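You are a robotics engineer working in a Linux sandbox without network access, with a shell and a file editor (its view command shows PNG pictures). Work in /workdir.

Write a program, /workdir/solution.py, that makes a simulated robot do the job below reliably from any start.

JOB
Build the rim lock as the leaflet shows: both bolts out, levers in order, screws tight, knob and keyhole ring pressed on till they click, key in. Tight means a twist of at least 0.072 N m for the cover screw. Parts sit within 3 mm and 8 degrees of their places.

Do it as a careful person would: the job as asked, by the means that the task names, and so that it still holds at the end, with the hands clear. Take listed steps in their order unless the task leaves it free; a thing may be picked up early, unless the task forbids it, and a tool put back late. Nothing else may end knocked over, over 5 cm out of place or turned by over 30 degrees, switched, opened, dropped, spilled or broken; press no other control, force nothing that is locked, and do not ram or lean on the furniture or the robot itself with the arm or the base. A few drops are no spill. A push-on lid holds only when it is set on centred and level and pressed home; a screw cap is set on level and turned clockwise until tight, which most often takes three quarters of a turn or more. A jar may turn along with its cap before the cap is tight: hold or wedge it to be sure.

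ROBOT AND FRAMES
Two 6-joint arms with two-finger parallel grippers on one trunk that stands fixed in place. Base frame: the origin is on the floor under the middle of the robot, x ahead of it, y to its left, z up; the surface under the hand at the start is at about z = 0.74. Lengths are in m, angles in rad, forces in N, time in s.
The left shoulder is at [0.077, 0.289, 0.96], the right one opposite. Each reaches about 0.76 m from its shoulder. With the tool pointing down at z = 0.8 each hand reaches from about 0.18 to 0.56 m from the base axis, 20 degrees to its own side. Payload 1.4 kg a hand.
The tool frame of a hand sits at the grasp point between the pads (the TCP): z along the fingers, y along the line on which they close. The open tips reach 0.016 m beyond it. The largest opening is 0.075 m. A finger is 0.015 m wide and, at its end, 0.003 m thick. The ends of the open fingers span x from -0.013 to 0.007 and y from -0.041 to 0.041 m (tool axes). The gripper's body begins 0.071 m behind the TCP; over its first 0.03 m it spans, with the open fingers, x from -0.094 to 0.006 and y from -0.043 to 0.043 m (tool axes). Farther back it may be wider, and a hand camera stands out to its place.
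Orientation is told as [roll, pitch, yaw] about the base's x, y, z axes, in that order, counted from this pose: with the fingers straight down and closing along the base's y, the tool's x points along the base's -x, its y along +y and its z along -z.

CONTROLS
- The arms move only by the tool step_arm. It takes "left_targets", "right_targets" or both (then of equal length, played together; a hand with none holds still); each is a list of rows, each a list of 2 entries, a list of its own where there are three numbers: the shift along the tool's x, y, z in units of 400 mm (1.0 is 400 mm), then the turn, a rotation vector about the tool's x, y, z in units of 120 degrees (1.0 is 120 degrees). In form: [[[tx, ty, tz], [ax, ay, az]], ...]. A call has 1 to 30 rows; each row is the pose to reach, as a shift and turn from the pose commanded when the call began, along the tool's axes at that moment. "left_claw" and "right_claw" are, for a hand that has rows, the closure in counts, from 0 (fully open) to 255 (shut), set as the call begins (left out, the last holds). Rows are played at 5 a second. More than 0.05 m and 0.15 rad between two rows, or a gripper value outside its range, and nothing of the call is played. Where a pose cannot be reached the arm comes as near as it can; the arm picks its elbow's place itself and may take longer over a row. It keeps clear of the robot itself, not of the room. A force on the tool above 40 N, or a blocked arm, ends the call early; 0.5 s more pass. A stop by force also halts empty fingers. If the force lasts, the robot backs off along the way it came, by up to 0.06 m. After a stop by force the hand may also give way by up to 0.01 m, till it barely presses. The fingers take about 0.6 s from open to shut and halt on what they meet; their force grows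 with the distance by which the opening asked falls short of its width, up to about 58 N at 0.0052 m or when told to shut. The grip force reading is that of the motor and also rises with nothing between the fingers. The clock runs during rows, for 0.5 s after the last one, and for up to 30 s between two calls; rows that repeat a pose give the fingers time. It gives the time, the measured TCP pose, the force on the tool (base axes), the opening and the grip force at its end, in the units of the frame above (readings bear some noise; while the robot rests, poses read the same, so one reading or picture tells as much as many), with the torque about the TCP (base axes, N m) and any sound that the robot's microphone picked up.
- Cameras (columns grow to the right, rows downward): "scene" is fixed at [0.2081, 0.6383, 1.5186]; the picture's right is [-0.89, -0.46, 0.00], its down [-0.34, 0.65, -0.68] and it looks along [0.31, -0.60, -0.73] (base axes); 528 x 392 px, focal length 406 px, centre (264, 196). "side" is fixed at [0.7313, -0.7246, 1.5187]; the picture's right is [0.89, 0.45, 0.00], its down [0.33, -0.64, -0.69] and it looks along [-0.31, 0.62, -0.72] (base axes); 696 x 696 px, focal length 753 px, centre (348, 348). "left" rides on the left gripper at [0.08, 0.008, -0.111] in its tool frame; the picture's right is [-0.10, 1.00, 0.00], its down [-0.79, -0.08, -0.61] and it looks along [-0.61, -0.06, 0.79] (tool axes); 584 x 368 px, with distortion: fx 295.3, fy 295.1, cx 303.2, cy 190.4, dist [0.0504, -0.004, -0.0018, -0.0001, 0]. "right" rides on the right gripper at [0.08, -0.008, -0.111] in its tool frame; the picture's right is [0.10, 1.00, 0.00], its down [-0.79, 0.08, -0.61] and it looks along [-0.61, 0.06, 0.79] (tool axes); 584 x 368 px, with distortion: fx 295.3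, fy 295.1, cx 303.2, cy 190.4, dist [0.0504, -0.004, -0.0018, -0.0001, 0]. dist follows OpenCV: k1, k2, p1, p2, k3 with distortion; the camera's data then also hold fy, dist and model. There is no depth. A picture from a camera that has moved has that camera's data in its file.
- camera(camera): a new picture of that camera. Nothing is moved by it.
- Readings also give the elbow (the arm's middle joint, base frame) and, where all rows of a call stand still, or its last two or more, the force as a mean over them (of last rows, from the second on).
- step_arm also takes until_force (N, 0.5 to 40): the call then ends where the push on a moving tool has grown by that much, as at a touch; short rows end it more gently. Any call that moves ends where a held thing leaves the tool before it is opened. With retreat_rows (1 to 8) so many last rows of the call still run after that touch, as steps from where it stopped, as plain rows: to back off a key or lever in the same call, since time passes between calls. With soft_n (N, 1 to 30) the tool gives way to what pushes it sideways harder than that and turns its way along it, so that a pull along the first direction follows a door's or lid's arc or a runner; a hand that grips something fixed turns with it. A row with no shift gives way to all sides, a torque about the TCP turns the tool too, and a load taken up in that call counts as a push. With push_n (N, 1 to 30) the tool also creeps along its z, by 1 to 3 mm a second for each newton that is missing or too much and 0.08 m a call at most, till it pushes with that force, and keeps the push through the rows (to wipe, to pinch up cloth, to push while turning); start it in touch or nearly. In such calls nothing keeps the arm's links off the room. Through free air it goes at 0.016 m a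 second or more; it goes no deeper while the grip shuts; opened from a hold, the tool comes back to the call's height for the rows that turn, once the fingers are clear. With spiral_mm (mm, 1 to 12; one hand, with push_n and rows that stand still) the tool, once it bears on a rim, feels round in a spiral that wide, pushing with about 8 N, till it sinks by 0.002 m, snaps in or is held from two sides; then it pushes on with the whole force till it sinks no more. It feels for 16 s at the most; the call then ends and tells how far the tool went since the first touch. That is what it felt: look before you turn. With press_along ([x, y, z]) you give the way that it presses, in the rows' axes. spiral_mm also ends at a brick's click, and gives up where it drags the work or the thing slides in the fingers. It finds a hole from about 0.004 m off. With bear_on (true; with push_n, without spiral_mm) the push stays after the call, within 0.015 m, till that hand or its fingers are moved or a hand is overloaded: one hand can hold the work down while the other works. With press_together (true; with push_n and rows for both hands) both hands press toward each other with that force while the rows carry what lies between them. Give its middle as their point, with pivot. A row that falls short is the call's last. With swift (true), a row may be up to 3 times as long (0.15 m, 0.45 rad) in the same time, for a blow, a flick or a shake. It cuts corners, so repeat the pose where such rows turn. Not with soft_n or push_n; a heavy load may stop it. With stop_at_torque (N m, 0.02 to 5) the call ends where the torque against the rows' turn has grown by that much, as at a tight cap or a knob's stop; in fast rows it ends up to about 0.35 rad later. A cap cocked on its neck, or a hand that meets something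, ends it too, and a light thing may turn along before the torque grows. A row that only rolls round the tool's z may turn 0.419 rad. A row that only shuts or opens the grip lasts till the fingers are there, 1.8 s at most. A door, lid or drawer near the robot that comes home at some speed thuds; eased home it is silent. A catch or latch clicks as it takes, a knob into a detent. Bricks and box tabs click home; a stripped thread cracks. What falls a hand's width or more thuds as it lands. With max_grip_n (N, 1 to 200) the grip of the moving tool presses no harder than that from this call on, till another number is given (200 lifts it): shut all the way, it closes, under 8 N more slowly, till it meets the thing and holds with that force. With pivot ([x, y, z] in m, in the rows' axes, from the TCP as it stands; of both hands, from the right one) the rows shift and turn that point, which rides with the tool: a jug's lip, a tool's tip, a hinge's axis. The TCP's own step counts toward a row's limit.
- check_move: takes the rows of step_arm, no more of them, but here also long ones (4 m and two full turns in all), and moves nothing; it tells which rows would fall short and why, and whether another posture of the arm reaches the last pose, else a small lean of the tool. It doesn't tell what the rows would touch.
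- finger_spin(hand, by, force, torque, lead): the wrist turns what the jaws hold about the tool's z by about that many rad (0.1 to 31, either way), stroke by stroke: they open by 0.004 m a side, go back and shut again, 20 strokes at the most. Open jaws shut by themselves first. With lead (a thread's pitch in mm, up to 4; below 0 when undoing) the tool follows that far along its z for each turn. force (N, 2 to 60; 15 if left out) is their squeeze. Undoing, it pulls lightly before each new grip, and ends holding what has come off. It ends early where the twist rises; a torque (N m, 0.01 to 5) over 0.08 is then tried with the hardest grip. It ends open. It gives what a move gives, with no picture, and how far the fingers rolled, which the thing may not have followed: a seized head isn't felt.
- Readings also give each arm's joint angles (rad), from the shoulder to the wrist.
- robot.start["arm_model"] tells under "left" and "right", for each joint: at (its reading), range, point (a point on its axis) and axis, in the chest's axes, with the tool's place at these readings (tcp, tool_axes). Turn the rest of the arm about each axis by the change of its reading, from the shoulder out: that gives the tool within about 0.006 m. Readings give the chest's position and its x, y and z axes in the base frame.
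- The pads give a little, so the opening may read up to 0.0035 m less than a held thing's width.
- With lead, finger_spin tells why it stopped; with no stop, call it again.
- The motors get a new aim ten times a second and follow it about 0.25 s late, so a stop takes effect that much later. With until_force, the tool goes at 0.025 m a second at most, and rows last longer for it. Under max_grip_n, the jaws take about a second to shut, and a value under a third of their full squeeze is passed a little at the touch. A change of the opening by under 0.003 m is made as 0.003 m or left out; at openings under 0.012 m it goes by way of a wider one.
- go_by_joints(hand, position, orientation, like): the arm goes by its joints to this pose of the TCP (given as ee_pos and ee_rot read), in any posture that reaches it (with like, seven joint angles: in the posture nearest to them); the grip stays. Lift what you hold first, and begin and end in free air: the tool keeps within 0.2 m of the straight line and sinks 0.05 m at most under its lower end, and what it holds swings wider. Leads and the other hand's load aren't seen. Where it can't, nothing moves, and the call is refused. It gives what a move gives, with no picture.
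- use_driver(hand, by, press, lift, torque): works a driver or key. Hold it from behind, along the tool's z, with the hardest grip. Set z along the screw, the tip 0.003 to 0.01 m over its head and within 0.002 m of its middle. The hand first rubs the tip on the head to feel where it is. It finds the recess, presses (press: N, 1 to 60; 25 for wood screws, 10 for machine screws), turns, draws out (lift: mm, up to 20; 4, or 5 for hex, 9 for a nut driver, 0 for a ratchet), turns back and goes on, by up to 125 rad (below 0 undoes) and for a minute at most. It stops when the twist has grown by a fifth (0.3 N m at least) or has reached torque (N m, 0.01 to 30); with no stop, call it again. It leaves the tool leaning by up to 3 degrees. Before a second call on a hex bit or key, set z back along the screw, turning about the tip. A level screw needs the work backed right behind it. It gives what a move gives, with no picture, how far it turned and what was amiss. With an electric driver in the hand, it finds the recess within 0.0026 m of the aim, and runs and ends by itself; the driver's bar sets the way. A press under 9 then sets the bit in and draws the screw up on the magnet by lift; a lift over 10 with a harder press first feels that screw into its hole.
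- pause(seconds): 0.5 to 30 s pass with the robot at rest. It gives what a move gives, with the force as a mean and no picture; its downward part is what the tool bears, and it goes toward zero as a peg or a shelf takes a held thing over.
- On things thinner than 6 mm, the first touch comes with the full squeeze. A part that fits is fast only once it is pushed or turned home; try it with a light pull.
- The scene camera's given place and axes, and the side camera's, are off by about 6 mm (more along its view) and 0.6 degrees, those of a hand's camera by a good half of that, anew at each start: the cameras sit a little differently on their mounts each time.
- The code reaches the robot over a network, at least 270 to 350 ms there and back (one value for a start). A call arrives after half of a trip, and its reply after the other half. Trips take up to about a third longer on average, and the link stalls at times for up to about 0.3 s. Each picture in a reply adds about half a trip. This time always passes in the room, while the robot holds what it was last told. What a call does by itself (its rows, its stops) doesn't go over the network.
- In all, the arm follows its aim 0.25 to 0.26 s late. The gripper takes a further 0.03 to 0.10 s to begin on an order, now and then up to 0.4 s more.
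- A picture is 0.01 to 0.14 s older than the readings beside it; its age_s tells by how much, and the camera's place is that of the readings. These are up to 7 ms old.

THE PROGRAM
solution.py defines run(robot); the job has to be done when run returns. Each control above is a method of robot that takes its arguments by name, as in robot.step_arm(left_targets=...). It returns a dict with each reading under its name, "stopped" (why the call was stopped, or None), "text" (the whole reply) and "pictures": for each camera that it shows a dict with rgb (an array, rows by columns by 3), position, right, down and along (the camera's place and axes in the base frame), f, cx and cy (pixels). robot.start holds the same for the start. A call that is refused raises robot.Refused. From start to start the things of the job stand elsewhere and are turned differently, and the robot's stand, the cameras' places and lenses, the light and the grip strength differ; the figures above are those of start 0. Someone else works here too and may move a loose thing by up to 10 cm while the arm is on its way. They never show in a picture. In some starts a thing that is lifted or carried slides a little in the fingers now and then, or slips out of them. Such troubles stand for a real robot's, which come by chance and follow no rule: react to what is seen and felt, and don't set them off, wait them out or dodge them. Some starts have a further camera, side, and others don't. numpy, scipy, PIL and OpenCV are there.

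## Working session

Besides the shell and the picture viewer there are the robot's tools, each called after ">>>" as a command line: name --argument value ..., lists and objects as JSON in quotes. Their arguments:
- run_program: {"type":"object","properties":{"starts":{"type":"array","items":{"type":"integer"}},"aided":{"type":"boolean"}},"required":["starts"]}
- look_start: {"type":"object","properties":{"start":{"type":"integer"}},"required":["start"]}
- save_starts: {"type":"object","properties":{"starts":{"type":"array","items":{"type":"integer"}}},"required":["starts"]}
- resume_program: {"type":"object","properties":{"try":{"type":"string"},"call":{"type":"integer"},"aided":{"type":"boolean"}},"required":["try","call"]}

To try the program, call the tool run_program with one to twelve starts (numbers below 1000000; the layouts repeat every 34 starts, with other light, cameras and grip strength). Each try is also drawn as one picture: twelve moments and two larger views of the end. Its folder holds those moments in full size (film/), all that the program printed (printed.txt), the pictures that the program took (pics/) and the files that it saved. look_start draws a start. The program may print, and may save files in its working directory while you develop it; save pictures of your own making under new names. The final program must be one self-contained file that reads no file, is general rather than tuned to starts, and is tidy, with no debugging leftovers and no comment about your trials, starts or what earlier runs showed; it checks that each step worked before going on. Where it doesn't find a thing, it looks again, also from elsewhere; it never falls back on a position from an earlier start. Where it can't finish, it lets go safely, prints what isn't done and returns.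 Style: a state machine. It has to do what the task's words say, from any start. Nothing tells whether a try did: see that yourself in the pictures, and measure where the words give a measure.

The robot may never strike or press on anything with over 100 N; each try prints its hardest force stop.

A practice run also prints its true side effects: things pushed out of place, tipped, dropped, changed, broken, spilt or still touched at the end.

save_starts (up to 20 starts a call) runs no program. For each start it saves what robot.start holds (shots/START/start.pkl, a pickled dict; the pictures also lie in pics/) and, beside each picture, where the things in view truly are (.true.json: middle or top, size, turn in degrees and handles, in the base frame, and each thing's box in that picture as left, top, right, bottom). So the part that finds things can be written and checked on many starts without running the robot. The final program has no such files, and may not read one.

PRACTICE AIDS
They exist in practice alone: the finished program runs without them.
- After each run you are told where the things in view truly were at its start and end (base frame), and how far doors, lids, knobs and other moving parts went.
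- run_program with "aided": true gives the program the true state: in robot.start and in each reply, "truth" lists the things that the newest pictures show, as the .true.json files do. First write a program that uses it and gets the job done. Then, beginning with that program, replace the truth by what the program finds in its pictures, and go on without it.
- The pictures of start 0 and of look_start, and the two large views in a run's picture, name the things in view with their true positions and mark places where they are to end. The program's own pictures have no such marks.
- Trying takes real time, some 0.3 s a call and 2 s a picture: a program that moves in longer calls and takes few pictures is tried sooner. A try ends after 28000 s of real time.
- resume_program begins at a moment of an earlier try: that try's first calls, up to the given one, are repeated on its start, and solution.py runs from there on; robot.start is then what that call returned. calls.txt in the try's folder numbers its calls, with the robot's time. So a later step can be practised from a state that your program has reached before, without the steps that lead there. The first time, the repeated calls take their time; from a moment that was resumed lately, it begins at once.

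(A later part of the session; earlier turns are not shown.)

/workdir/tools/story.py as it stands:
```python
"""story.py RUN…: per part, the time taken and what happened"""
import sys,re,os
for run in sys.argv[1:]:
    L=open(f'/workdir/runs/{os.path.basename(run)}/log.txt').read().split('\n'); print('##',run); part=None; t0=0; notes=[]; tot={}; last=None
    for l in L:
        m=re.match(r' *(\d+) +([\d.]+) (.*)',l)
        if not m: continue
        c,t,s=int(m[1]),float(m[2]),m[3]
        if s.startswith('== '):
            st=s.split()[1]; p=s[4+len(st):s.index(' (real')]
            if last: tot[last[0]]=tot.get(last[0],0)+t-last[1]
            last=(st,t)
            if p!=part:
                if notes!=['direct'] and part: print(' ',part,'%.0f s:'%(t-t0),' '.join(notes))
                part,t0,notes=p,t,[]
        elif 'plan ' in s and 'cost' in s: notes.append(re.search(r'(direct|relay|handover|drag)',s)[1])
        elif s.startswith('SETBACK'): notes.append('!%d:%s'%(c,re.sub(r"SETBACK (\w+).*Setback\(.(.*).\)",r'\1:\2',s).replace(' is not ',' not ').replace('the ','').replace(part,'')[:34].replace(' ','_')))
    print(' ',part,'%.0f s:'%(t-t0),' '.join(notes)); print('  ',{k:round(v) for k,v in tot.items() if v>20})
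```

```bash
cd /workdir && export OMP_NUM_THREADS=1 && python3 tools/story.py 051_start10{52,29,38,41,43,48,50,32,49,25,23,21} | cut -c1-420
```

```text
## 051_start1052
  None 478 s: 
  latch 144 s: relay direct
  spring 633 s: !482:choose:no_hand_can_get_at_ drag
  cover 58 s: relay
  spring 4202 s: !853:choose:no_hand_can_get_at_ !962:choose:no_hand_can_get_at_ !994:choose:no_hand_can_get_at_ !1220:choose:no_hand_can_get_at_ !1257:choose:no_hand_can_get_at_ !1484:find:_was_not_found !1701:choose:no_hand_can_get_at_ !1801:choose:no_hand_can_get_at_ !1999:choose:no_hand_can_get_at_ relay !2242:pick:something_is_in_way_of_right_ !2263:choose:no_hand_can_get_at_
   {'survey': 478, 'pick': 406, 'fit': 240, 'check': 193, 'set_down': 41, 'recover': 124, 'find': 4622, 'drag': 36}
## 051_start1029
  None 620 s: 
  deadbolt 140 s: relay direct
  green lever 217 s: relay !352:pick:fingers_missed_ relay direct
  spring 1081 s: direct !783:pick:_not_where_it_was
  cover 61 s: relay
  spring 6165 s: !1208:find:_was_not_found !1416:find:_was_not_found direct !1625:pick:_not_where_it_was !1826:find:_was_not_found !1947:find:right_hand_fell_short_of_a_po direct !2091:pick:_not_where_it_was direct !2308:pick:_not_where_it_was direct !2531:pick:_not_where_it_was !2728:find:_was_not_found direct !2949:pick:fingers_missed_ direct !3179:pick:fingers_missed_ direct !3398:pick:_not_where_it_was
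   {'survey': 620, 'pick': 589, 'set_down': 59, 'fit': 241, 'check': 138, 'recover': 79, 'find': 7030}
## 051_start1038
  None 547 s: 
  green lever 129 s: relay direct
  spring 198 s: direct !522:fit:_not_in_fingers_as_it_should_b direct !569:check:_not_seen_in_its_place
  first screw 1667 s: relay !640:pick:_not_where_it_was !865:find:_was_not_found relay direct
  second screw 485 s: relay direct
  spindle 169 s: relay direct
  knob 195 s: relay direct
  key 270 s: handover !1664:hand_over:fingers_missed_ handover
  None 6 s: 
   {'survey': 547, 'pick': 914, 'fit': 559, 'check': 290, 'set_down': 149, 'recover': 26, 'find': 1272, 'screw_down': 599, 'press_home': 61, 'hand_over': 81}
## 051_start1041
  None 518 s: 
  first screw 909 s: relay direct
  spindle 2992 s: direct !1070:fit:_sits_badly_in_fingers direct !1085:pick:_not_where_it_was direct !1137:check:_not_seen_in_its_place !1285:find:right_hand_fell_short_of_a_po drag !1424:drag:_not_where_it_was drag handover !1678:pick:fingers_missed_ !1839:find:left_hand_fell_short_of_a_pos drag
   {'survey': 518, 'pick': 620, 'fit': 436, 'check': 226, 'set_down': 43, 'screw_down': 1204, 'recover': 27, 'find': 2050, 'drag': 85}
## 051_start1043
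  None 496 s: 
  follower 236 s: direct !472:check:_not_seen_in_its_place direct
  spring 163 s: direct !534:pick:_not_where_it_was direct
  first screw 448 s: relay direct
  second screw 890 s: relay direct
  rose 158 s: drag direct
  key 231 s: handover
  None 7 s: 
   {'survey': 496, 'pick': 774, 'fit': 732, 'check': 378, 'find': 170, 'set_down': 45, 'screw_down': 997, 'drag': 26, 'press_home': 101, 'hand_over': 59}
## 051_start1048
  None 599 s: 
  red lever 367 s: relay !249:pick:fingers_missed_ relay !283:pick:fingers_missed_ relay direct
  green lever 987 s: relay !429:pick:fingers_missed_ relay !460:pick:something_is_in_way_of_left_h relay !492:pick:fingers_missed_ relay !524:pick:fingers_missed_ relay !556:pick:fingers_missed_ drag relay !610:pick:something_is_in_way_of_left_h relay !644:pick:fingers_missed_ relay !676:pick:fingers_missed_ drag relay !733:pick:something_is_in_way_of_left_h drag handover !784:pick:fingers_missed_
   {'survey': 599, 'pick': 686, 'fit': 87, 'check': 38, 'recover': 49, 'find': 544, 'drag': 68}
## 051_start1050
  None 615 s: 
  green lever 412 s: relay !328:pick:fingers_missed_ relay !366:pick:something_is_in_way_of_left_h relay direct !421:pick:_not_where_it_was direct
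  latch 134 s: direct !554:fit:_sits_badly_in_fingers direct
  spring 833 s: relay direct !696:check:_not_seen_in_its_place direct !754:fit:stopped_in_row_2_(right_hand): direct !792:pick:something_is_in_way_of_right_ !816:choose:no_hand_can_get_at_ relay direct !906:check:_not_seen_in_its_place
  first screw 614 s: relay direct
  second screw 6482 s: relay !1435:find:_was_not_found direct !1456:pick:fingers_missed_ direct !1673:pick:fingers_missed_ direct !1888:pick:fingers_missed_ !2092:find:_was_not_found direct !2304:pick:_not_where_it_was !2515:find:_was_not_found drag direct !2942:pick:fingers_missed_ !3158:find:_was_not_found !3371:find:_was_not_found !3522:find:right_hand_fell_short_of_a_po drag !3672:drag:_not_where_it_was
   {'survey': 615, 'pick': 1027, 'fit': 486, 'check': 184, 'recover': 121, 'find': 6649, 'set_down': 105, 'screw_down': 375, 'drag': 51}
## 051_start1032
  None 615 s: 
  deadbolt 122 s: direct !204:pick:_not_where_it_was direct
  green lever 131 s: relay direct
  second screw 816 s: relay direct
  spindle 176 s: relay direct
  keyhole ring 239 s: direct !1166:press_home:_did_not_click direct
  knob 196 s: relay direct
  key 184 s: handover
  None 12 s: 
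   {'survey': 615, 'pick': 870, 'fit': 634, 'check': 270, 'set_down': 105, 'screw_down': 918, 'press_home': 99, 'hand_over': 66}
## 051_start1049
  None 457 s: 
  green lever 122 s: relay direct
  follower 191 s: direct !453:fit:stopped_in_row_5_(left_hand):_ direct
  spring 216 s: direct !551:check:_not_seen_in_its_place direct
  cover 149 s: relay direct
  first screw 423 s: relay direct
  key 153 s: handover
  None 7 s: 
   {'survey': 457, 'pick': 827, 'fit': 625, 'check': 247, 'set_down': 64, 'find': 87, 'screw_down': 477, 'press_home': 61, 'hand_over': 61}
## 051_start1025
  None 525 s: 
  yellow lever 547 s: direct !262:pick:stopped_in_row_6_(right_hand)
  cover 67 s: relay
  yellow lever 5146 s: !661:find:_was_not_found !827:find:_was_not_found !1000:find:_was_not_found !1161:find:_was_not_found !1331:find:_was_not_found !1495:find:_was_not_found !1660:find:_was_not_found !1834:find:_was_not_found !1997:find:_was_not_found drag !2188:drag:_not_where_it_was !2354:find:_was_not_found !2517:find:_was_not_found
   {'survey': 525, 'pick': 132, 'fit': 76, 'check': 46, 'recover': 112, 'find': 5521, 'set_down': 28}
## 051_start1023
  None 488 s: 
  white lever 170 s: direct !372:fit:stopped_in_row_11_(right_hand) direct
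  spring 593 s: direct !540:check:_not_seen_in_its_place !558:choose:no_hand_can_get_at_ !576:choose:no_hand_can_get_at_ !594:choose:no_hand_can_get_at_ !612:choose:no_hand_can_get_at_ !630:choose:no_hand_can_get_at_ !648:choose:no_hand_can_get_at_ !666:choose:no_hand_can_get_at_ !684:choose:no_hand_can_get_at_ !702:choose:no_hand_can_get_at_ !720:choose:no_hand_can_get_at_ !738:choose:no_hand_can_get_at_ !756:choose
   {'survey': 488, 'pick': 350, 'fit': 304, 'check': 165, 'recover': 178, 'find': 364}
## 051_start1021
  None 468 s: 
  deadbolt 229 s: direct !171:fit:stopped_in_row_5_(right_hand): handover
  green lever 332 s: relay !337:pick:fingers_missed_ handover !373:pick:stopped_in_row_5_(left_hand): relay direct
  first screw 448 s: relay direct
  second screw 603 s: relay direct
  key 159 s: handover
  None 5 s: 
   {'survey': 468, 'pick': 896, 'fit': 637, 'find': 124, 'hand_over': 108, 'check': 319, 'set_down': 57, 'screw_down': 730, 'press_home': 93}
```

```bash
cd /workdir && export OMP_NUM_THREADS=1 && grep -v "travel\|opening\|track\|ease" runs/051_start1029/log.txt | awk '$1>1005 && $1<1630' | cut -c1-230 | head -70
```

```text
1013 2607.5 == choose cover (real 2936 s, cpu 371 s, 359 MB)
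1013 2607.5    plan right cost 6.4 width 23.8 at [324.4 -368.4 747.3] tilt 0° relay to [323.8 -368.3 740.0]
1013 2607.5 == next_part cover (real 2936 s, cpu 371 s, 359 MB)
1013 2607.5 == find spring (real 2936 s, cpu 371 s, 359 MB)
1020 2620.6    suspects [474.0 -358.0] [698.0 -296.0] [556.0 -274.0] [588.0 -380.0] [700.0 -202.0] [214.0 -232.0] last [471.5 -329.9 751.1]
1020 2620.6    EXAMINE [474.0 -358.0 752.0]
1028 2645.9    CONVINCING spring score 0.29 agreement -0.10
1028 2645.9    fits 0.20 0.27 0.12 0.29 0.20 0.21 0.21 0.06 0.06 0.06 0.06 0.01 views [1017, 1020, 1025, 1028] -> False []
1028 2645.9    EXAMINE [698.0 -296.0 752.0]
1034 2665.7    CONVINCING spring score 0.09 agreement 0.89
1034 2665.7    fits 0.04 0.07 0.05 0.06 0.09 0.08 0.04 0.04 0.04 0.13 0.13 0.13 0.13 views [1017, 1020, 1025, 1028, 1031, 1034] -> False []
1034 2665.7    EXAMINE [556.0 -274.0 752.0]
1040 2683.3    CONVINCING spring score 0.20 agreement 0.01
1040 2683.3    fits 0.14 0.15 0.08 0.09 0.20 0.09 0.14 0.14 0.14 0.09 0.09 0.09 0.09 views [1017, 1020, 1025, 1028, 1031, 1034, 1037, 1040] -> False []
1098 2818.2    suspects [472.0 -358.0] [698.0 -294.0] [558.0 -276.0] [700.0 -202.0] [702.0 -176.0] [226.0 -404.0] last [471.5 -329.9 751.1]
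1098 2818.2    EXAMINE [700.0 -202.0 752.0]
1106 2848.4    CONVINCING spring score 0.18 agreement 0.91
1106 2848.4    fits 0.03 0.18 0.04 0.03 0.13 0.06 0.04 0.04 0.04 0.07 0.07 0.07 0.07 views [1082, 1085, 1089, 1092, 1095, 1098, 1103, 1106] -> False []
1106 2848.4    EXAMINE [702.0 -176.0 752.0]
1113 2870.9    CONVINCING spring score 0.09 agreement 0.87
1113 2870.9    fits 0.09 0.06 0.06 0.03 0.05 0.05 0.09 0.09 0.09 0.08 0.08 0.08 0.08 views [1089, 1092, 1095, 1098, 1103, 1106, 1110, 1113] -> False []
1113 2870.9    EXAMINE [226.0 -404.0 752.0]
1119 2888.4    CONVINCING spring score 0.02 agreement 0.87
1119 2888.4    fits 0.04 0.04 0.04 0.03 0.02 0.02 0.04 0.04 0.04 0.02 0.02 0.02 0.02 views [1095, 1098, 1103, 1106, 1110, 1113, 1116, 1119] -> False []
1175 3018.6    EXAMINE [472.6 -359.0 745.6]
1182 3041.7    CONVINCING spring score 0.48 agreement -0.00
1182 3041.7    fits 0.30 0.46 0.37 0.29 0.48 0.45 0.30 0.31 0.30 0.45 0.45 0.45 0.45 0.00 views [1159, 1162, 1165, 1168, 1172, 1175, 1179, 1182] -> False []
1182 3041.7    EXAMINE [615.0 -69.4 746.0]
1189 3064.7    CONVINCING spring score 0.16 agreement -0.73
1189 3064.7    fits 0.11 0.15 0.16 0.11 0.07 0.09 0.11 0.11 0.11 0.06 0.06 0.06 0.06 views [1165, 1168, 1172, 1175, 1179, 1182, 1185, 1189] -> False []
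1189 3064.7    suspects [474.0 -360.0] [698.0 -296.0] [302.0 -108.0] [588.0 -380.0] [546.0 -392.0] [548.0 -270.0] last [471.5 -329.9 751.1]
1189 3064.7    EXAMINE [698.0 -296.0 752.0]
1195 3084.6    CONVINCING spring score 0.13 agreement 0.97
1195 3084.6    fits 0.11 0.07 0.09 0.04 0.13 0.02 0.11 0.11 0.11 0.08 0.07 0.07 0.07 views [1172, 1175, 1179, 1182, 1185, 1189, 1192, 1195] -> False []
1195 3084.6    EXAMINE [302.0 -108.0 752.0]
1201 3101.7    CONVINCING spring score 0.04 agreement 0.37
1201 3101.7    fits 0.02 0.05 0.03 0.04 0.04 0.04 0.02 0.02 0.02 0.03 0.03 0.03 0.03 views [1179, 1182, 1185, 1189, 1192, 1195, 1198, 1201] -> False []
1201 3101.7    EXAMINE [588.0 -380.0 752.0]
1208 3129.4    CONVINCING spring score 0.19 agreement 0.10
1208 3129.4    fits 0.17 0.11 0.10 0.12 0.10 0.10 0.18 0.17 0.16 0.19 0.19 0.19 0.19 views [1185, 1189, 1192, 1195, 1198, 1201, 1204, 1208] -> False []
1208 3129.4 SETBACK find spring Setback('the spring was not found')
1208 3129.4 == recover spring (real 3307 s, cpu 443 s, 359 MB)
1211 3139.4 == find spring (real 3312 s, cpu 443 s, 359 MB)
1217 3148.1    suspects [472.0 -358.0] [698.0 -296.0] [554.0 -272.0] [588.0 -380.0] [214.0 -232.0] [226.0 -196.0] last [471.5 -329.9 751.1]
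1217 3148.1    EXAMINE [472.0 -358.0 752.0]
1225 3173.5    CONVINCING spring score 0.49 agreement -0.05
1225 3173.5    fits 0.31 0.24 0.15 0.11 0.40 0.23 0.30 0.30 0.30 0.49 0.49 0.49 0.49 0.00 views [1214, 1217, 1222, 1225] -> False []
1225 3173.5    EXAMINE [698.0 -296.0 752.0]
1231 3193.4    CONVINCING spring score 0.30 agreement 0.99
1231 3193.4    fits 0.08 0.09 0.08 0.06 0.30 0.03 0.08 0.08 0.08 0.12 0.12 0.12 0.12 views [1214, 1217, 1222, 1225, 1228, 1231] -> False []
1231 3193.4    EXAMINE [554.0 -272.0 752.0]
1237 3211.5    CONVINCING spring score 0.14 agreement 0.09
1237 3211.5    fits 0.14 0.11 0.09 0.14 0.09 0.11 0.13 0.13 0.14 0.14 0.11 0.11 0.13 views [1214, 1217, 1222, 1225, 1228, 1231, 1234, 1237] -> False []
1295 3345.8    suspects [472.0 -358.0] [698.0 -296.0] [558.0 -276.0] [700.0 -202.0] [702.0 -176.0] [226.0 -404.0] last [471.5 -329.9 751.1]
1295 3345.8    EXAMINE [700.0 -202.0 752.0]
1303 3375.3    CONVINCING spring score 0.12 agreement 0.90
1303 3375.3    fits 0.02 0.04 0.04 0.12 0.06 0.12 0.02 0.02 0.02 0.02 0.02 0.02 0.02 views [1279, 1282, 1286, 1289, 1292, 1295, 1300, 1303] -> False []
1303 3375.3    EXAMINE [702.0 -176.0 752.0]
1309 3396.8    CONVINCING spring score 0.12 agreement 0.80
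1309 3396.8    fits 0.13 0.04 0.06 0.12 0.04 0.03 0.13 0.13 0.13 0.06 0.06 0.06 0.06 views [1286, 1289, 1292, 1295, 1300, 1303, 1306, 1309] -> False []
1309 3396.8    EXAMINE [226.0 -404.0 752.0]
1315 3414.6    CONVINCING spring score 0.08 agreement 0.88
1315 3414.6    fits 0.08 0.02 0.07 0.06 0.04 0.01 0.08 0.08 0.08 0.02 0.02 0.02 0.02 views [1292, 1295, 1300, 1303, 1306, 1309, 1312, 1315] -> False []
1382 3570.8    EXAMINE [471.2 -356.8 745.4]
1390 3600.2    CONVINCING spring score 0.35 agreement -0.10
1390 3600.2    fits 0.27 0.23 0.31 0.13 0.12 0.13 0.28 0.29 0.29 0.35 0.35 0.35 0.35 0.00 views [1366, 1370, 1373, 1376, 1379, 1382, 1387, 1390] -> False []
1390 3600.2    EXAMINE [614.3 -68.7 745.5]
1397 3623.4    CONVINCING spring score 0.15 agreement -0.61
1397 3623.4    fits 0.10 0.08 0.15 0.13 0.14 0.13 0.09 0.08 0.10 0.06 0.06 0.06 0.06 views [1373, 1376, 1379, 1382, 1387, 1390, 1393, 1397] -> False []
1397 3623.4    suspects [698.0 -294.0] [474.0 -358.0] [550.0 -272.0] [298.0 -108.0] [702.0 -176.0] [700.0 -200.0] last [471.5 -329.9 751.1]
```

```bash
cd /workdir && export OMP_NUM_THREADS=1 && grep -v "travel\|opening\|track\|ease" runs/051_start1025/log.txt | awk '$1>250 && $1<470' | cut -c1-230 | head -40
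```

```text
 258  733.2     landed in 1 [-0.4 0.9 0.4][0.3 -0.0 0.0] ()
 262  739.7    <step_arm {}> stopped in row 6 (right hand): the held thing left the tool; the commanded pose is now the measured one {}
 262  739.7 SETBACK pick yellow lever Setback('stopped in row 6 (right hand): the held thing left the tool; the commanded pose is now the measured one')
 262  739.7 == recover yellow lever (real 1431 s, cpu 187 s, 305 MB)
 266  746.1 == find yellow lever (real 1434 s, cpu 187 s, 305 MB)
 280  793.7    suspects [444.0 90.9] [546.0 100.9] [626.0 58.9] [796.0 150.9] last [391.0 76.7 797.2]
 280  793.7    EXAMINE [444.0 90.9 752.0]
 286  804.7    CONVINCING yellow lever score 0.28 agreement 0.04
 286  804.7    fits 0.13 0.28 0.17 0.18 0.10 0.13 0.14 0.14 0.13 0.13 0.16 0.12 0.12 views [275, 280, 283, 286] -> False []
 286  804.7    EXAMINE [546.0 100.9 752.0]
 292  821.2    CONVINCING yellow lever score 0.12 agreement -0.27
 292  821.2    fits 0.08 0.09 0.10 0.07 0.02 0.10 0.08 0.07 0.08 0.09 0.15 0.12 0.12 views [275, 280, 283, 286, 289, 292] -> False []
 292  821.2    EXAMINE [626.0 58.9 752.0]
 299  843.6    CONVINCING yellow lever score 0.20 agreement -0.06
 299  843.6    fits 0.08 0.20 0.14 0.06 0.11 0.09 0.09 0.07 0.08 0.09 0.06 0.06 0.11 views [275, 280, 283, 286, 289, 292, 295, 299] -> False []
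 367 1015.5    suspects last [391.0 76.7 797.2]
 437 1173.4    EXAMINE [391.1 77.0 753.3]
 444 1194.1    CONVINCING yellow lever score 0.38 agreement 0.00
 444 1194.1    fits 0.38 0.10 0.14 0.16 0.10 0.20 0.38 0.27 0.29 0.16 0.16 0.16 0.16 views [422, 425, 428, 431, 434, 437, 441, 444] -> False []
 444 1194.1    suspects [204.0 6.0] [224.0 -232.0] [184.0 270.0] [216.0 210.0] [298.0 -102.0] [820.0 150.0] last [391.0 76.7 797.2]
 444 1194.1    EXAMINE [204.0 6.0 752.0]
 451 1218.6    CONVINCING yellow lever score 0.09 agreement 0.99
 451 1218.6    fits 0.12 0.10 0.12 0.11 0.11 0.06 0.08 0.05 0.06 0.06 0.09 0.06 0.03 views [428, 431, 434, 437, 441, 444, 448, 451] -> False []
 451 1218.6    EXAMINE [224.0 -232.0 752.0]
 457 1235.6    CONVINCING yellow lever score 0.11 agreement 0.59
 457 1235.6    fits 0.11 0.11 0.11 0.10 0.11 0.13 0.13 0.11 0.12 0.11 0.07 0.04 0.12 views [434, 437, 441, 444, 448, 451, 454, 457] -> False []
 457 1235.6    EXAMINE [184.0 270.0 752.0]
 464 1256.8    CONVINCING yellow lever score 0.12 agreement -0.52
 464 1256.8    fits 0.06 0.07 0.08 0.07 0.12 0.08 0.07 0.04 0.04 0.07 0.20 0.14 0.05 views [441, 444, 448, 451, 454, 457, 461, 464] -> False []
 464 1256.8 == uncover yellow lever (real 1804 s, cpu 244 s, 367 MB)
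 464 1256.8 == pick cover (real 1805 s, cpu 244 s, 367 MB)
```

```bash
cd /workdir && export OMP_NUM_THREADS=1 && grep -v "travel\|opening\|ease" runs/051_start1052/log.txt | awk '$1>480' | grep "plan\|SETB\|\[('\|SPRING\|== drag" | cut -c1-260 | sed 's/fits.*->/->/' | head -50; grep -n "PLATFORM" src/*.py | head; sed -n '/^def hand_shapes/,/^def /p;/^def hand_points/,/^def /p' src/*.py
```

```text
 482 1272.3 SETBACK choose spring Setback('no hand can get at the spring')
 491 1289.1    -> True [('0.72', '[179.5 29.9 747.2]', [0.82, 0.57, 0.09])]
 491 1289.1    plan left cost 21.8 width 0.0 at [179.5 29.9 746.0] tilt 47° drag [77.9 45.0 0.0]
 491 1289.1 == drag spring (real 1982 s, cpu 206 s, 320 MB)
 498 1316.3    track v[498] SPRING score 0.82 moved [-1.2 -1.3 0.1][-0.0 -0.0 -0.0]
 742 1963.0    plan right cost 5.7 width 23.8 at [320.9 -250.3 747.0] tilt 7° relay to [322.4 -248.9 740.0]
 853 2249.9    -> True [('0.49', '[181.5 27.6 746.2]', [-0.92, -0.39, 0.08])]
 853 2249.9 SETBACK choose spring Setback('no hand can get at the spring')
 962 2542.7    -> True [('0.48', '[404.1 33.7 752.4]', [-0.99, 0.15, -0.02])]
 962 2542.7 SETBACK choose spring Setback('no hand can get at the spring')
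 994 2656.0    -> True [('0.46', '[182.0 26.9 747.6]', [-0.82, -0.56, 0.11])]
 994 2656.0 SETBACK choose spring Setback('no hand can get at the spring')
1104 2963.4    -> False [('0.29', '[404.0 33.7 752.9]', [-0.98, -0.19, -0.06])]
1220 3284.1 SETBACK choose spring Setback('no hand can get at the spring')
1257 3408.1    -> True [('0.40', '[181.8 28.2 746.4]', [0.97, 0.23, 0.03])]
1257 3408.1 SETBACK choose spring Setback('no hand can get at the spring')
1484 4038.6 SETBACK find spring Setback('the spring was not found')
1525 4160.4    -> False [('0.26', '[403.9 33.7 752.5]', [-0.98, -0.17, -0.09])]
1701 4628.0 SETBACK choose spring Setback('no hand can get at the spring')
1721 4687.6    -> False [('0.24', '[361.0 64.7 781.4]', [0.08, 0.01, 1.0])]
1801 4888.9    -> True [('0.44', '[181.6 27.6 745.9]', [0.99, -0.11, 0.01])]
1801 4888.9 SETBACK choose spring Setback('no hand can get at the spring')
1829 4975.9    -> False [('0.27', '[361.4 53.5 773.4]', [0.75, 0.66, 0.03])]
1912 5193.0    -> False [('0.24', '[362.3 55.5 774.5]', [-0.98, 0.2, -0.05])]
1999 5420.0    -> True [('0.37', '[181.9 27.3 747.0]', [-0.76, -0.65, -0.06])]
1999 5420.0 SETBACK choose spring Setback('no hand can get at the spring')
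2025 5489.9    -> False [('0.32', '[361.7 60.6 766.2]', [0.76, 0.64, 0.11])]
2110 5722.5    -> False [('0.26', '[362.4 55.5 774.8]', [-0.93, 0.37, 0.07])]
2233 6060.1    plan right cost 15.8 width 12 at [361.7 60.6 766.2] tilt 49° relay to [376.0 259.2 748.3]
2238 6079.6    track v[2238] SPRING score 0.10 moved [-1.3 -0.9 0.1][2.8 0.0 -0.4]
2241 6084.4    track v[2241] SPRING score 0.27 moved [-7.8 -3.0 0.2][-0.3 0.5 -15.3]
2242 6088.6 SETBACK pick spring Setback('something is in the way of the right hand')
2263 6140.3    -> True [('0.47', '[351.3 13.8 769.8]', [0.96, -0.14, 0.24])]
2263 6140.3 SETBACK choose spring Setback('no hand can get at the spring')
src/c_shapes.py:9:PLATFORM_FRONT, PLATFORM_LEVELS = 170, (770, 858)    # the slab that the arms stand on overhangs the table
src/d_view.py:24:                 for level in PLATFORM_LEVELS]
src/d_view.py:25:    return (np.minimum(*crossings) > PLATFORM_FRONT + 4) | (points[..., 2] > PLATFORM_LEVELS[1])
src/f_arm.py:27:    return np.maximum(points[..., 0] - PLATFORM_FRONT, points[..., 2] - PLATFORM_LEVELS[1])
def hand_points(opening):
    """Points on the fingers, palm, wrist and camera, in the tool's frame."""
    points = []
    for z in (16, 14, 11, 8, 4, 0, -5, -11, -18, -26, -37, -50):
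        back, front, inner, outer = (np.interp(-z, -FINGER[:, 0], column) for column in FINGER.T[1:])
        points += [(x, side * (opening / 2 + y), z) for x in np.linspace(back, front, 5 if z > 6 else 7)
                   for y in (inner, outer) for side in (1, -1)]
    points += itertools.product(np.linspace(-94, 9, 6), np.linspace(-48, 48, 6), [-55])
    points += itertools.product((-94, -44, 9), (-48, 48), (-80, -105))
    points += itertools.product((-85, -44, -5), (-38, 38), (-140, -200))
    points += itertools.product((40, 74, 102), (-20, 20), (-104, -132))
    return np.array(points)


def hand_shapes(opening):
def hand_shapes(opening):
    return [(FINGERS[side], pose((0, side * opening / 2, 0))) for side in (1, -1)] + [(PALM, pose())]


def platform_gap(points):
```

```bash
cd /workdir && cat src/f_arm.py src/e_kin.py
```

```text
# ---------------------------------------------------------------- one arm

TIPS = 16 * Z


def hand_points(opening):
    """Points on the fingers, palm, wrist and camera, in the tool's frame."""
    points = []
    for z in (16, 14, 11, 8, 4, 0, -5, -11, -18, -26, -37, -50):
        back, front, inner, outer = (np.interp(-z, -FINGER[:, 0], column) for column in FINGER.T[1:])
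        points += [(x, side * (opening / 2 + y), z) for x in np.linspace(back, front, 5 if z > 6 else 7)
                   for y in (inner, outer) for side in (1, -1)]
    points += itertools.product(np.linspace(-94, 9, 6), np.linspace(-48, 48, 6), [-55])
    points += itertools.product((-94, -44, 9), (-48, 48), (-80, -105))
    points += itertools.product((-85, -44, -5), (-38, 38), (-140, -200))
    points += itertools.product((40, 74, 102), (-20, 20), (-104, -132))
    return np.array(points)


def hand_shapes(opening):
    return [(FINGERS[side], pose((0, side * opening / 2, 0))) for side in (1, -1)] + [(PALM, pose())]


def platform_gap(points):
    """How far points stay from the platform that the arms stand on."""
    return np.maximum(points[..., 0] - PLATFORM_FRONT, points[..., 2] - PLATFORM_LEVELS[1])


def glide(start, end, stride=30.0, with_start=False):
    """Evenly spaced poses on the straight way from start to end."""
    shift, swing = end[:3, 3] - start[:3, 3], rotvec(end[:3, :3] @ start[:3, :3].T)
    count = int(max(np.linalg.norm(shift) / stride, np.linalg.norm(swing) / 0.1)) + 1
    return [nudged(start, np.r_[shift, swing] * k / count, start[:3, 3]) for k in range(not with_start, count + 1)]


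def way_in(tools):
    """The direction from which the open hand comes to a thing that lies on the bench."""
    return unit(Z - 2 * tools[..., :3, 2])


def camera_pose(picture):
    axes = np.array([picture["right"], picture["down"], picture["along"]]).T
    return pose(np.array(picture["position"]) * 1000, Rotation.from_matrix(axes).as_matrix())


class Uncharted:
    """What is taken for granted about the bench until it has been surveyed."""
    HEADROOM = 90

    def roof(self, points):
        return TABLE + 35

    def leaflet_gap(self, points):
        return LEAFLET_FOOT + LEAFLET_SLOPE * (points[..., 2] - TABLE) - points[..., 0]


class Arm:
    """Moves one hand in true coordinates and takes its pictures.

    The motors' readings are off by a constant angle and a little sag at each joint, and the
    camera and the shoulder sit a little off their mounts. `errors` holds all that once it has
    been measured. The first joint also has some play, which is kept track of as it turns.
    """
    SAFE_HEIGHT = TABLE + 125
    LAG = np.array([2.5, 3.5, 6.5, 6.5, 2.8, 3.0]) / 1000
    SHAKE = np.outer([1, -0.85, 0.7, -0.55, 0.4, -0.25, 0.1, 0], [8, 12, -11, 16, 12, 14]) / 1000
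    ERROR_DOUBT = np.r_[np.radians([2.0] * 6), 5e-5, 8e-5, 2e-4, 2e-4, sigmas(0.8, 0.3), sigmas(5, 0.7)]
    PLAY, FOLDED = 0.0015, np.radians(-30)
    STIFFNESS = np.array([80, 80, 80, 10, 10, 10]) * 1000.0
    ATTITUDES = [turn(Z, yaw) @ turn(Y, -tilt) @ turn(X, lean) @ HAND_DOWN
                 for yaw in range(-165, 180, 15) for tilt in (-20, -10, 0, 10, 20, 30) for lean in (-15, 0, 15)]

    def __init__(self, robot, side):
        self.robot, self.side = robot, side
        self.sign = 1 if side == "left" else -1
        self.linkage = Linkage(robot.start["arm_model"][side], np.array(robot.start["chest position"]))
        self.swing, self.play_taken, self.clicked = 0.0, 0.0, False
        self.take(robot.start)
        self.lose_aim()
        self.mount = inv(self.reading) @ camera_pose(robot.start["pictures"][side])
        self.balance = colour_balance(robot.start["pictures"][side]["rgb"])
        self.errors = np.zeros(len(self.ERROR_DOUBT))
        self.unload()
        self.ground = Uncharted()

    def take(self, reply):
        """Keeps the readings of a reply."""
        orientation = Rotation.from_euler("xyz", reply[f"{self.side}_ee_rot"]).as_matrix() @ HAND_DOWN
        reading = pose(np.array(reply[f"{self.side}_ee_pos"]) * 1000, orientation)
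        swing = self.linkage.joints(reading)[0]
        self.swing, self.play_taken = swing, np.clip(self.play_taken + self.swing - swing, -self.PLAY, self.PLAY)
        self.reading = nudged(reading, np.r_[0, 0, 0, Z * self.play_taken], self.linkage.base)
        self.opening = reply[f"{self.side}_opening"] * 1000
        self.clicked |= bool(re.search("heard:.*(snap|click)", reply["text"]))
        self.reply = reply

    # ---- readings and true poses

    def camera(self, reading, errors):
        joints = self.linkage.joints(reading)
        frames = self.linkage.frames(joints)
        weight = apply(reading, (-44, 0, -110))
        levers = [np.cross(f[:3, k], f[:3, 3] - weight)[2] for f, k in zip(frames[1:5], Linkage.AXES[1:5])]
        joints += errors[:6] + np.r_[0, errors[6:10] * levers, 0]
        camera = self.linkage.tool(joints) @ self.mount @ pose(errors[10:13], rot(errors[13:16]))
        return nudged(camera, errors[16:], self.linkage.base)

    def true_pose(self, reading):
        return self.camera(reading, self.errors) @ inv(self.mount)

    @property
    def tool(self):
        return self.true_pose(self.reading)

    def rough_joints(self, tools):
        shoulder = nudged(pose(), self.errors[16:], self.linkage.base)
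        mount = self.mount @ pose(self.errors[10:13], rot(self.errors[13:16]))
        return self.linkage.joints(inv(shoulder) @ tools @ self.mount @ inv(mount)) - self.errors[:6]

    def leeway(self, tools):
        return self.linkage.leeway(self.rough_joints(tools))

    def drawn_in(self, tool):
        """A pose, or one a little nearer to the shoulder if the arm is too short for it."""
        inward = unit((self.linkage.base - tool[:3, 3]) * (1, 1, 0))
        nearer = (shifted(tool, by * inward) for by in range(16))
        return next((near for near in nearer if self.rough_joints(near)[2] > self.linkage.STRETCHED + 0.02), tool)

    def reading_for(self, tool):
        tool = self.drawn_in(tool)
        if self.leeway(tool) < -3:
            raise Setback(f"a pose is out of the {self.side} arm's reach")
        reading = self.linkage.tool(self.rough_joints(tool))
        return reading @ inv(self.true_pose(reading)) @ tool

    # ---- moves

    def lose_aim(self):
        self.aim, self.aim_known = self.reading, False

    def try_play(self, aims, **options):
        """Commands a row of poses, given as the motors read them, and tells whether it was played to its end."""
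        for chunk in np.array_split(np.array(aims), (len(aims) - 1) // 30 + 1):
            rows = [[list(s[:3, 3] / 400), list(np.degrees(rotvec(s[:3, :3])) / 120)] for s in inv(self.aim) @ chunk]
            self.take(self.robot.step_arm(**{f"{self.side}_targets": rows}, **options))
            self.aim = chunk[-1]
            if self.reply["stopped"] or "out of reach" in self.reply["text"]:
                self.lose_aim()
                return False
        return True

    def play(self, aims, **options):
        if not self.try_play(aims, **options):
            raise Setback(self.reply["stopped"] or f"the {self.side} hand fell short of a pose")

    def compliance(self, tool, point=TIPS):
        """By how much each joint's aim has to lead for every newton that a point of the tool presses down."""
        frames = self.linkage.frames(self.rough_joints(self.drawn_in(tool)) + self.errors[:6])
        arms = [np.cross(apply(frames[-1], point) - f[:3, 3], f[:3, k])[2] for f, k in zip(frames, Linkage.AXES)]
        return np.nan_to_num(arms) / self.STIFFNESS

    def droop(self, tool):
        """By how much the load pulls each joint down."""
        return self.weight * self.compliance(tool, self.load.mean(0)) if self.weight else 0.0

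    def aims_for(self, tools, forces=0.0, point=TIPS):
        """Aims that take the hand from the first of some poses through the others, pressing down with some forces.

        Each leads its pose by as much as friction, the load and the force hold the joints back.
        """
        joints, lags = self.linkage.joints(np.array([self.reading_for(tool) for tool in tools])), [np.zeros(6)]
        for turned in np.nan_to_num(np.diff(joints, axis=0)):
            lags.append(np.clip(lags[-1] + 2 * turned, -self.LAG, self.LAG))
        leads = np.array(lags) - self.droop(tools[-1]) + np.outer(forces, self.compliance(tools[-1], point))
        return list(self.linkage.tool(joints + leads)[1:])

    def move(self, target, stride=15.0, force=0.0):
        self.follow(self.aims_for(glide(self.tool, target, stride, True), force))

    def rock(self, aims):
        """Plays aims that swing to and fro and die away, which leaves the first joint in the middle of its play."""
        self.play(glide(self.aim, aims[0], 15.0) + aims[1:])
        self.play_taken = 0.0
        self.take(self.reply)

    def ease(self, target, *onward, force=0.0):
        """Goes to a pose, shakes the friction out of the joints there, and goes on through some further poses."""
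        joints = self.linkage.joints(self.reading_for(target)) - self.droop(target)
        forces = force * np.linspace(0, 1, len(onward) + 1) ** 4
        self.rock([*self.linkage.tool(joints + np.r_[self.SHAKE[-1:], self.SHAKE]), *self.aims_for([target, *onward], forces)])

    def land(self, target, way, height):
        """Comes straight down on a pose, and again if the fingertips end too far off. They may stop short on the table."""
        short = max(TABLE + 1.3 - apply(target, hand_points(self.opening))[:, 2].min(), 0)
        lead = np.zeros(3)
        for attempt in range(6):
            goal = shifted(target, lead - min(2 * short, 2) * Z)
            self.ease(*glide(shifted(goal, height * way), goal, 4.0, True))
            miss = twist_between(self.tool, target, TIPS)[:3]
            miss[2] = min(miss[2] + short, 0) if short else miss[2]
            harmless = 0.4 * (miss @ target[:3, 1]) * target[:3, 1]
            if np.linalg.norm((miss - harmless) / (1.3, 1.3, 0.8)) < 1 + attempt / 5 or np.linalg.norm(miss) > 10:
                break
            lead = np.clip(lead + 0.4 * miss, -1.5, 1.5)
        if np.linalg.norm(miss) > 4:
            raise Setback(f"something is in the way of the {self.side} hand")

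    def press(self):
        """Presses straight down, harder and harder, till something clicks or the robot will press no more."""
        start, compliance = self.aim, self.compliance(self.tool)
        for force in (6, 10, 14, 18, 22, 26, 30, 33, 40):
            aim = self.linkage.tool(self.linkage.joints(start) + compliance * force)
            if not self.try_play(glide(self.aim, aim, 6.0) + [aim] * 2):
                return
            if self.clicked:
                break
        self.play(glide(self.aim, start, 10.0))

    def drag(self, by):
        """Bears lightly on what the fingertips touch, and draws it along."""
        start = self.tool
        self.move(start, force=3.0)
        self.move(shifted(start, by), 5.0, 3.0)
        self.move(shifted(self.tool, 20 * Z))

    def outline(self, joints):
        """Where the points of the hand and of its load truly are at some joint angles."""
        return apply(self.true_pose(self.linkage.tool(joints)), np.vstack([hand_points(self.opening), self.load]))

    def lifted(self, joints, rise, back):
        """Joint angles with the tool that much higher and nearer. At its limits the arm draws in and the wrist gives way."""
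        inward = -turn(Z, np.degrees(joints[0])) @ X
        options = self.linkage.joints(np.array([shifted(self.linkage.tool(joints), Z * rise + inward * (back + by))
                                                for by in np.linspace(0, rise, 8)]))
        bent = np.nan_to_num(options[:, 2], nan=-np.pi) > min(joints[2], self.linkage.STRETCHED + 0.06) - 1e-6
        chosen = options[bent.argmax()] if bent.any() else joints
        return np.clip(chosen, self.linkage.limits[:, 0] + 0.02, self.linkage.limits[:, 1] - 0.02)

    def route(self, start, end, level):
        """Joint angles for the way up, across and down. The hand and its load cross above a level, clear of the leaflet."""
        def climb(joints, back=0.0):
            rise = max(0.0, level - self.outline(joints)[:, 2].min())
            return [self.lifted(joints, by, back) for by in np.linspace(0, rise, int(rise / 20) + 2)]

        def leaflet_gap(way):
            return min(self.ground.leaflet_gap(self.outline(joints)).min() for joints in way)

        up, down = climb(start), climb(end)
        sweep = np.linspace(up[-1], down[-1], int(np.abs(down[-1] - up[-1]).max() / 0.09) + 2)
        for back in range(0, 200, 30):
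            across = [climb(joints, back)[-1] for joints in sweep]
            if leaflet_gap(across) > min(20, leaflet_gap([up[-1], down[-1]]) - 4):
                break
        return up, across, down[::-1]

    def travel(self, target):
        """Goes to a pose in free air, no higher than it takes to clear what lies beneath the way."""
        start, end = self.linkage.joints(self.reading), self.linkage.joints(self.reading_for(target))
        points = np.vstack([self.outline(joints) for joints in self.route(start, end, self.SAFE_HEIGHT)[1]])
        spare = (points[:, 2] - self.ground.roof(points)).min() - self.ground.HEADROOM
        up, across, down = self.route(start, end, self.SAFE_HEIGHT - max(spare, 0))
        if not self.aim_known:
            self.follow(self.linkage.tool(np.array(up)))
            self.regain_aim()
            up = up[-1:]
        self.follow(self.linkage.tool(np.array([*up[1:], *across, *down]) - self.droop(target)))

    def unload(self):
        self.load, self.weight = np.zeros((0, 3)), 0.0

    def follow(self, poses):
        self.play([aim for a, b in zip([self.aim, *poses], poses) for aim in glide(a, b, 40.0)])

    def regain_aim(self):
        """Commands an absolute pose, so that the relative rows count from a known one."""
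        angles = Rotation.from_matrix(self.aim[:3, :3] @ HAND_DOWN).as_euler("xyz")
        self.take(self.robot.go_by_joints(hand=self.side, position=list(self.aim[:3, 3] / 1000),
                                          orientation=list(angles)))
        self.aim_known = True

    def set_opening(self, width, force=200):
        claw = int(np.clip(round(255 * (1 - width / WIDEST)), 0, 255))
        for play in (self.try_play, self.play):
            if play([self.aim] * (4 if force > 8 else 8), max_grip_n=force, **{f"{self.side}_claw": claw}):
                break

    def open_wide(self):
        if self.opening < WIDEST - 1:
            self.set_opening(WIDEST)

    def withdraw(self):
        """Lets go of whatever the fingers may have caught, and takes them back and up as far as that can be done."""
        self.unload()
        self.try_play(glide(self.aim, self.reading))
        self.set_opening(self.opening + 4)
        self.try_play(glide(self.aim, shifted(self.reading, 30 * way_in(self.reading)), 8.0))

    @property
    def rest(self):
        return pose((230, self.sign * 400, 960), turn(Z, self.sign * 20) @ HAND_DOWN)

    @property
    def parked(self):
        return np.linalg.norm((self.tool - self.rest)[:3, 3]) < 40

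    def park(self):
        if not self.parked:
            self.travel(self.rest)

    # ---- pictures

    def place(self, view):
        """Sets the camera's pose, its colours and the hand's shapes of a picture by the present calibration."""
        view.camera, view.balance = self.camera(view.reading, self.errors), self.balance
        view.hand = [(shape, inv(self.mount) @ where) for shape, where in view.shapes]

    def look(self):
        self.take(self.robot.pause(seconds=0.5))
        view = View(self.robot.camera(camera=self.side)["pictures"][self.side])
        view.arm, view.reading, view.shapes = self, self.reading, hand_shapes(self.opening)
        self.place(view)
        return view

    def find_eye(self, pictures):
        """Measures where the camera sits on the hand, from the mean of some pictures of the open fingers."""
        hand = pose(Z * 2 * TABLE)
        view = View(dict(pictures[0], rgb=np.mean([picture["rgb"] for picture in pictures], axis=0)), hand @ self.mount)
        match = Match([view], open_jaws(self.sign))
        jaws = match.search(hand, view.camera, steps(9, 0.6), steps(9, 0.6), steps(15, 1.5), [0], [0], [0])
        jaws = match.refine(jaws, view.camera, sigmas(4, 0.2), (2.5, 2, 1.5, 1, 0.7, 0.7, 0.7))
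        self.mount = inv(jaws) @ view.camera

    def vantages(self, spot, distances):
        """Reachable poses from which the camera has a spot in plain sight, and how poor each view is."""
        sight = self.mount[:3, :3] @ unit(np.array([0, -0.27, 1]))
        tools = np.array([pose(spot - r @ (self.mount[:3, 3] + sight * d), r) for d in distances for r in self.ATTITUDES])
        slants = np.degrees(np.arccos(-tools[:, 2, :3] @ sight))
        flaws = np.maximum(slants, 22) + np.repeat(distances, len(self.ATTITUDES)) / 8 - min(distances) / 8
        ok = ((self.leeway(tools) > 5) & (self.rough_joints(tools)[:, 1] > self.FOLDED)
              & past_platform(spot - 10 * X, (tools @ self.mount)[:, :3, 3]))
        points = apply_each(tools[ok], hand_points(WIDEST)[::3])
        ok[ok] = ((points[..., 2] > self.ground.roof(points) + 35) & (self.ground.leaflet_gap(points) > 15)
                  & (platform_gap(points) > 25)).all(1)
        return tools[ok], flaws[ok]

    def effort(self, tools):
        """Degrees by which the busiest joint has to turn to get to each pose."""
        return np.degrees(np.abs(self.rough_joints(tools) - self.linkage.joints(self.reading)).max(-1))

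    def look_at(self, spot, distances):
        tools, flaws = self.vantages(spot, distances)
        if not len(tools):
            raise Setback(f"the {self.side} camera cannot be brought to a place")
        self.travel(tools[np.argmin(flaws + 0.25 * self.effort(tools))])
        return self.look()

    def stereo(self, spot, tools, flaws):
        """How poor the best pair of some vantages is that see a spot from well apart, and that pair."""
        if not len(tools):
            return np.inf, []
        sights = unit(apply_each(tools, self.mount[None, :3, 3])[:, 0] - spot)
        some = np.argsort(flaws + 0.05 * self.effort(tools))[:400]
        apart = np.degrees(np.arccos(np.clip(sights[some] @ sights[some].T, -1, 1)))
        joints = np.degrees(self.rough_joints(tools[some]))
        costs = (flaws[some, None] + flaws[some] + 1.5 * np.maximum(32 - apart, 0)
                 + 0.05 * np.abs(joints[:, None] - joints).max(-1))
        return costs.min(), tools[some[list(np.unravel_index(costs.argmin(), costs.shape))]]

# ---------------------------------------------------------------- arm geometry

def spun(axis, angles):
    """Poses that turn about the x, y or z axis (0, 1 or 2) by an array of angles."""
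    i, j = (axis + 1) % 3, (axis + 2) % 3
    t = np.tile(np.eye(4), (*np.shape(angles), 1, 1))
    t[..., i, i] = t[..., j, j] = np.cos(angles)
    t[..., j, i] = np.sin(angles)
    t[..., i, j] = -t[..., j, i]
    return t


class Linkage:
    """Kinematics of one arm. At zero the upper arm stands, the forearm is level and the hand hangs."""
    AXES = (2, 1, 1, 1, 0, 2)
    STRETCHED = 0.2 - np.pi / 2

    def __init__(self, model, chest):
        moving = [0, 1, 3, 4, 5, 6]
        at, limits, axes, points = (np.array(model[k])[moving] for k in ("at", "range", "axis", "point"))
        points = (points + chest) * 1000
        tool = pose((np.array(model["tcp"]) + chest) * 1000, Rotation.from_matrix(model["tool_axes"]).as_matrix().T)
        wrist = points[4] + axes[4] * ((points[5] - points[4]) @ axes[4])
        self.base = np.r_[points[0, :2], points[1, 2]]
        self.lengths = np.linalg.norm(np.diff([self.base, *points[1:4], wrist], axis=0), axis=1)
        self.wrist = apply(inv(tool), wrist)
        offset, upper, fore, drop = self.lengths
        self.links = [pose(self.base), pose(X * offset), pose(Z * upper), pose(X * fore), pose(-Z * drop), pose()]
        self.flange = inv(pose(self.wrist, HAND_DOWN))
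        start = self.joints(tool)
        signs = np.sign([frame[:3, k] @ axis for frame, k, axis in zip(self.frames(start), self.AXES, axes)])
        self.limits = np.sort(start[:, None] + signs[:, None] * (limits - at[:, None]))

    def frames(self, joints):
        """The pose of each link, and last that of the tool."""
        frames = [np.eye(4)]
        for link, axis, angle in zip(self.links, self.AXES, np.moveaxis(joints, -1, 0)):
            frames.append(frames[-1] @ link @ spun(axis, angle))
        return frames[1:] + [frames[-1] @ self.flange]

    def tool(self, joints):
        return self.frames(joints)[-1]

    def joints(self, tool):
        """Joint angles for tool poses; NaN where the arm is too short."""
        offset, upper, fore, drop = self.lengths
        x, y, z = np.moveaxis(tool[..., :3, :3] @ self.wrist + tool[..., :3, 3] - self.base, -1, 0)
        yaw = np.arctan2(y, x)
        m = spun(2, -yaw)[..., :3, :3] @ tool[..., :3, :3] @ HAND_DOWN
        pitch = np.arctan2(m[..., 0, 2], m[..., 2, 2])
        out, up = np.hypot(x, y) - offset + drop * np.sin(pitch), z + drop * np.cos(pitch)
        span = np.hypot(out, up)
        with np.errstate(invalid="ignore"):
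            shoulder = np.arctan2(out, up) - np.arccos((upper ** 2 + span ** 2 - fore ** 2) / (2 * upper * span))
            elbow = np.arcsin((upper ** 2 + fore ** 2 - span ** 2) / (2 * upper * fore))
            side = -np.arcsin(m[..., 1, 2])
        return np.stack([yaw, shoulder, elbow, pitch - shoulder - elbow, side,
                         np.arctan2(m[..., 1, 0], m[..., 1, 1])], -1)

    def leeway(self, joints):
        """Degrees left to the nearest joint limit or to the stretched elbow."""
        room = np.minimum(joints - self.limits[:, 0], self.limits[:, 1] - joints)
        room[..., 2] = np.minimum(room[..., 2], (joints[..., 2] - self.STRETCHED) / 2)
        return np.degrees(np.nan_to_num(room.min(-1), nan=-1.0))
```

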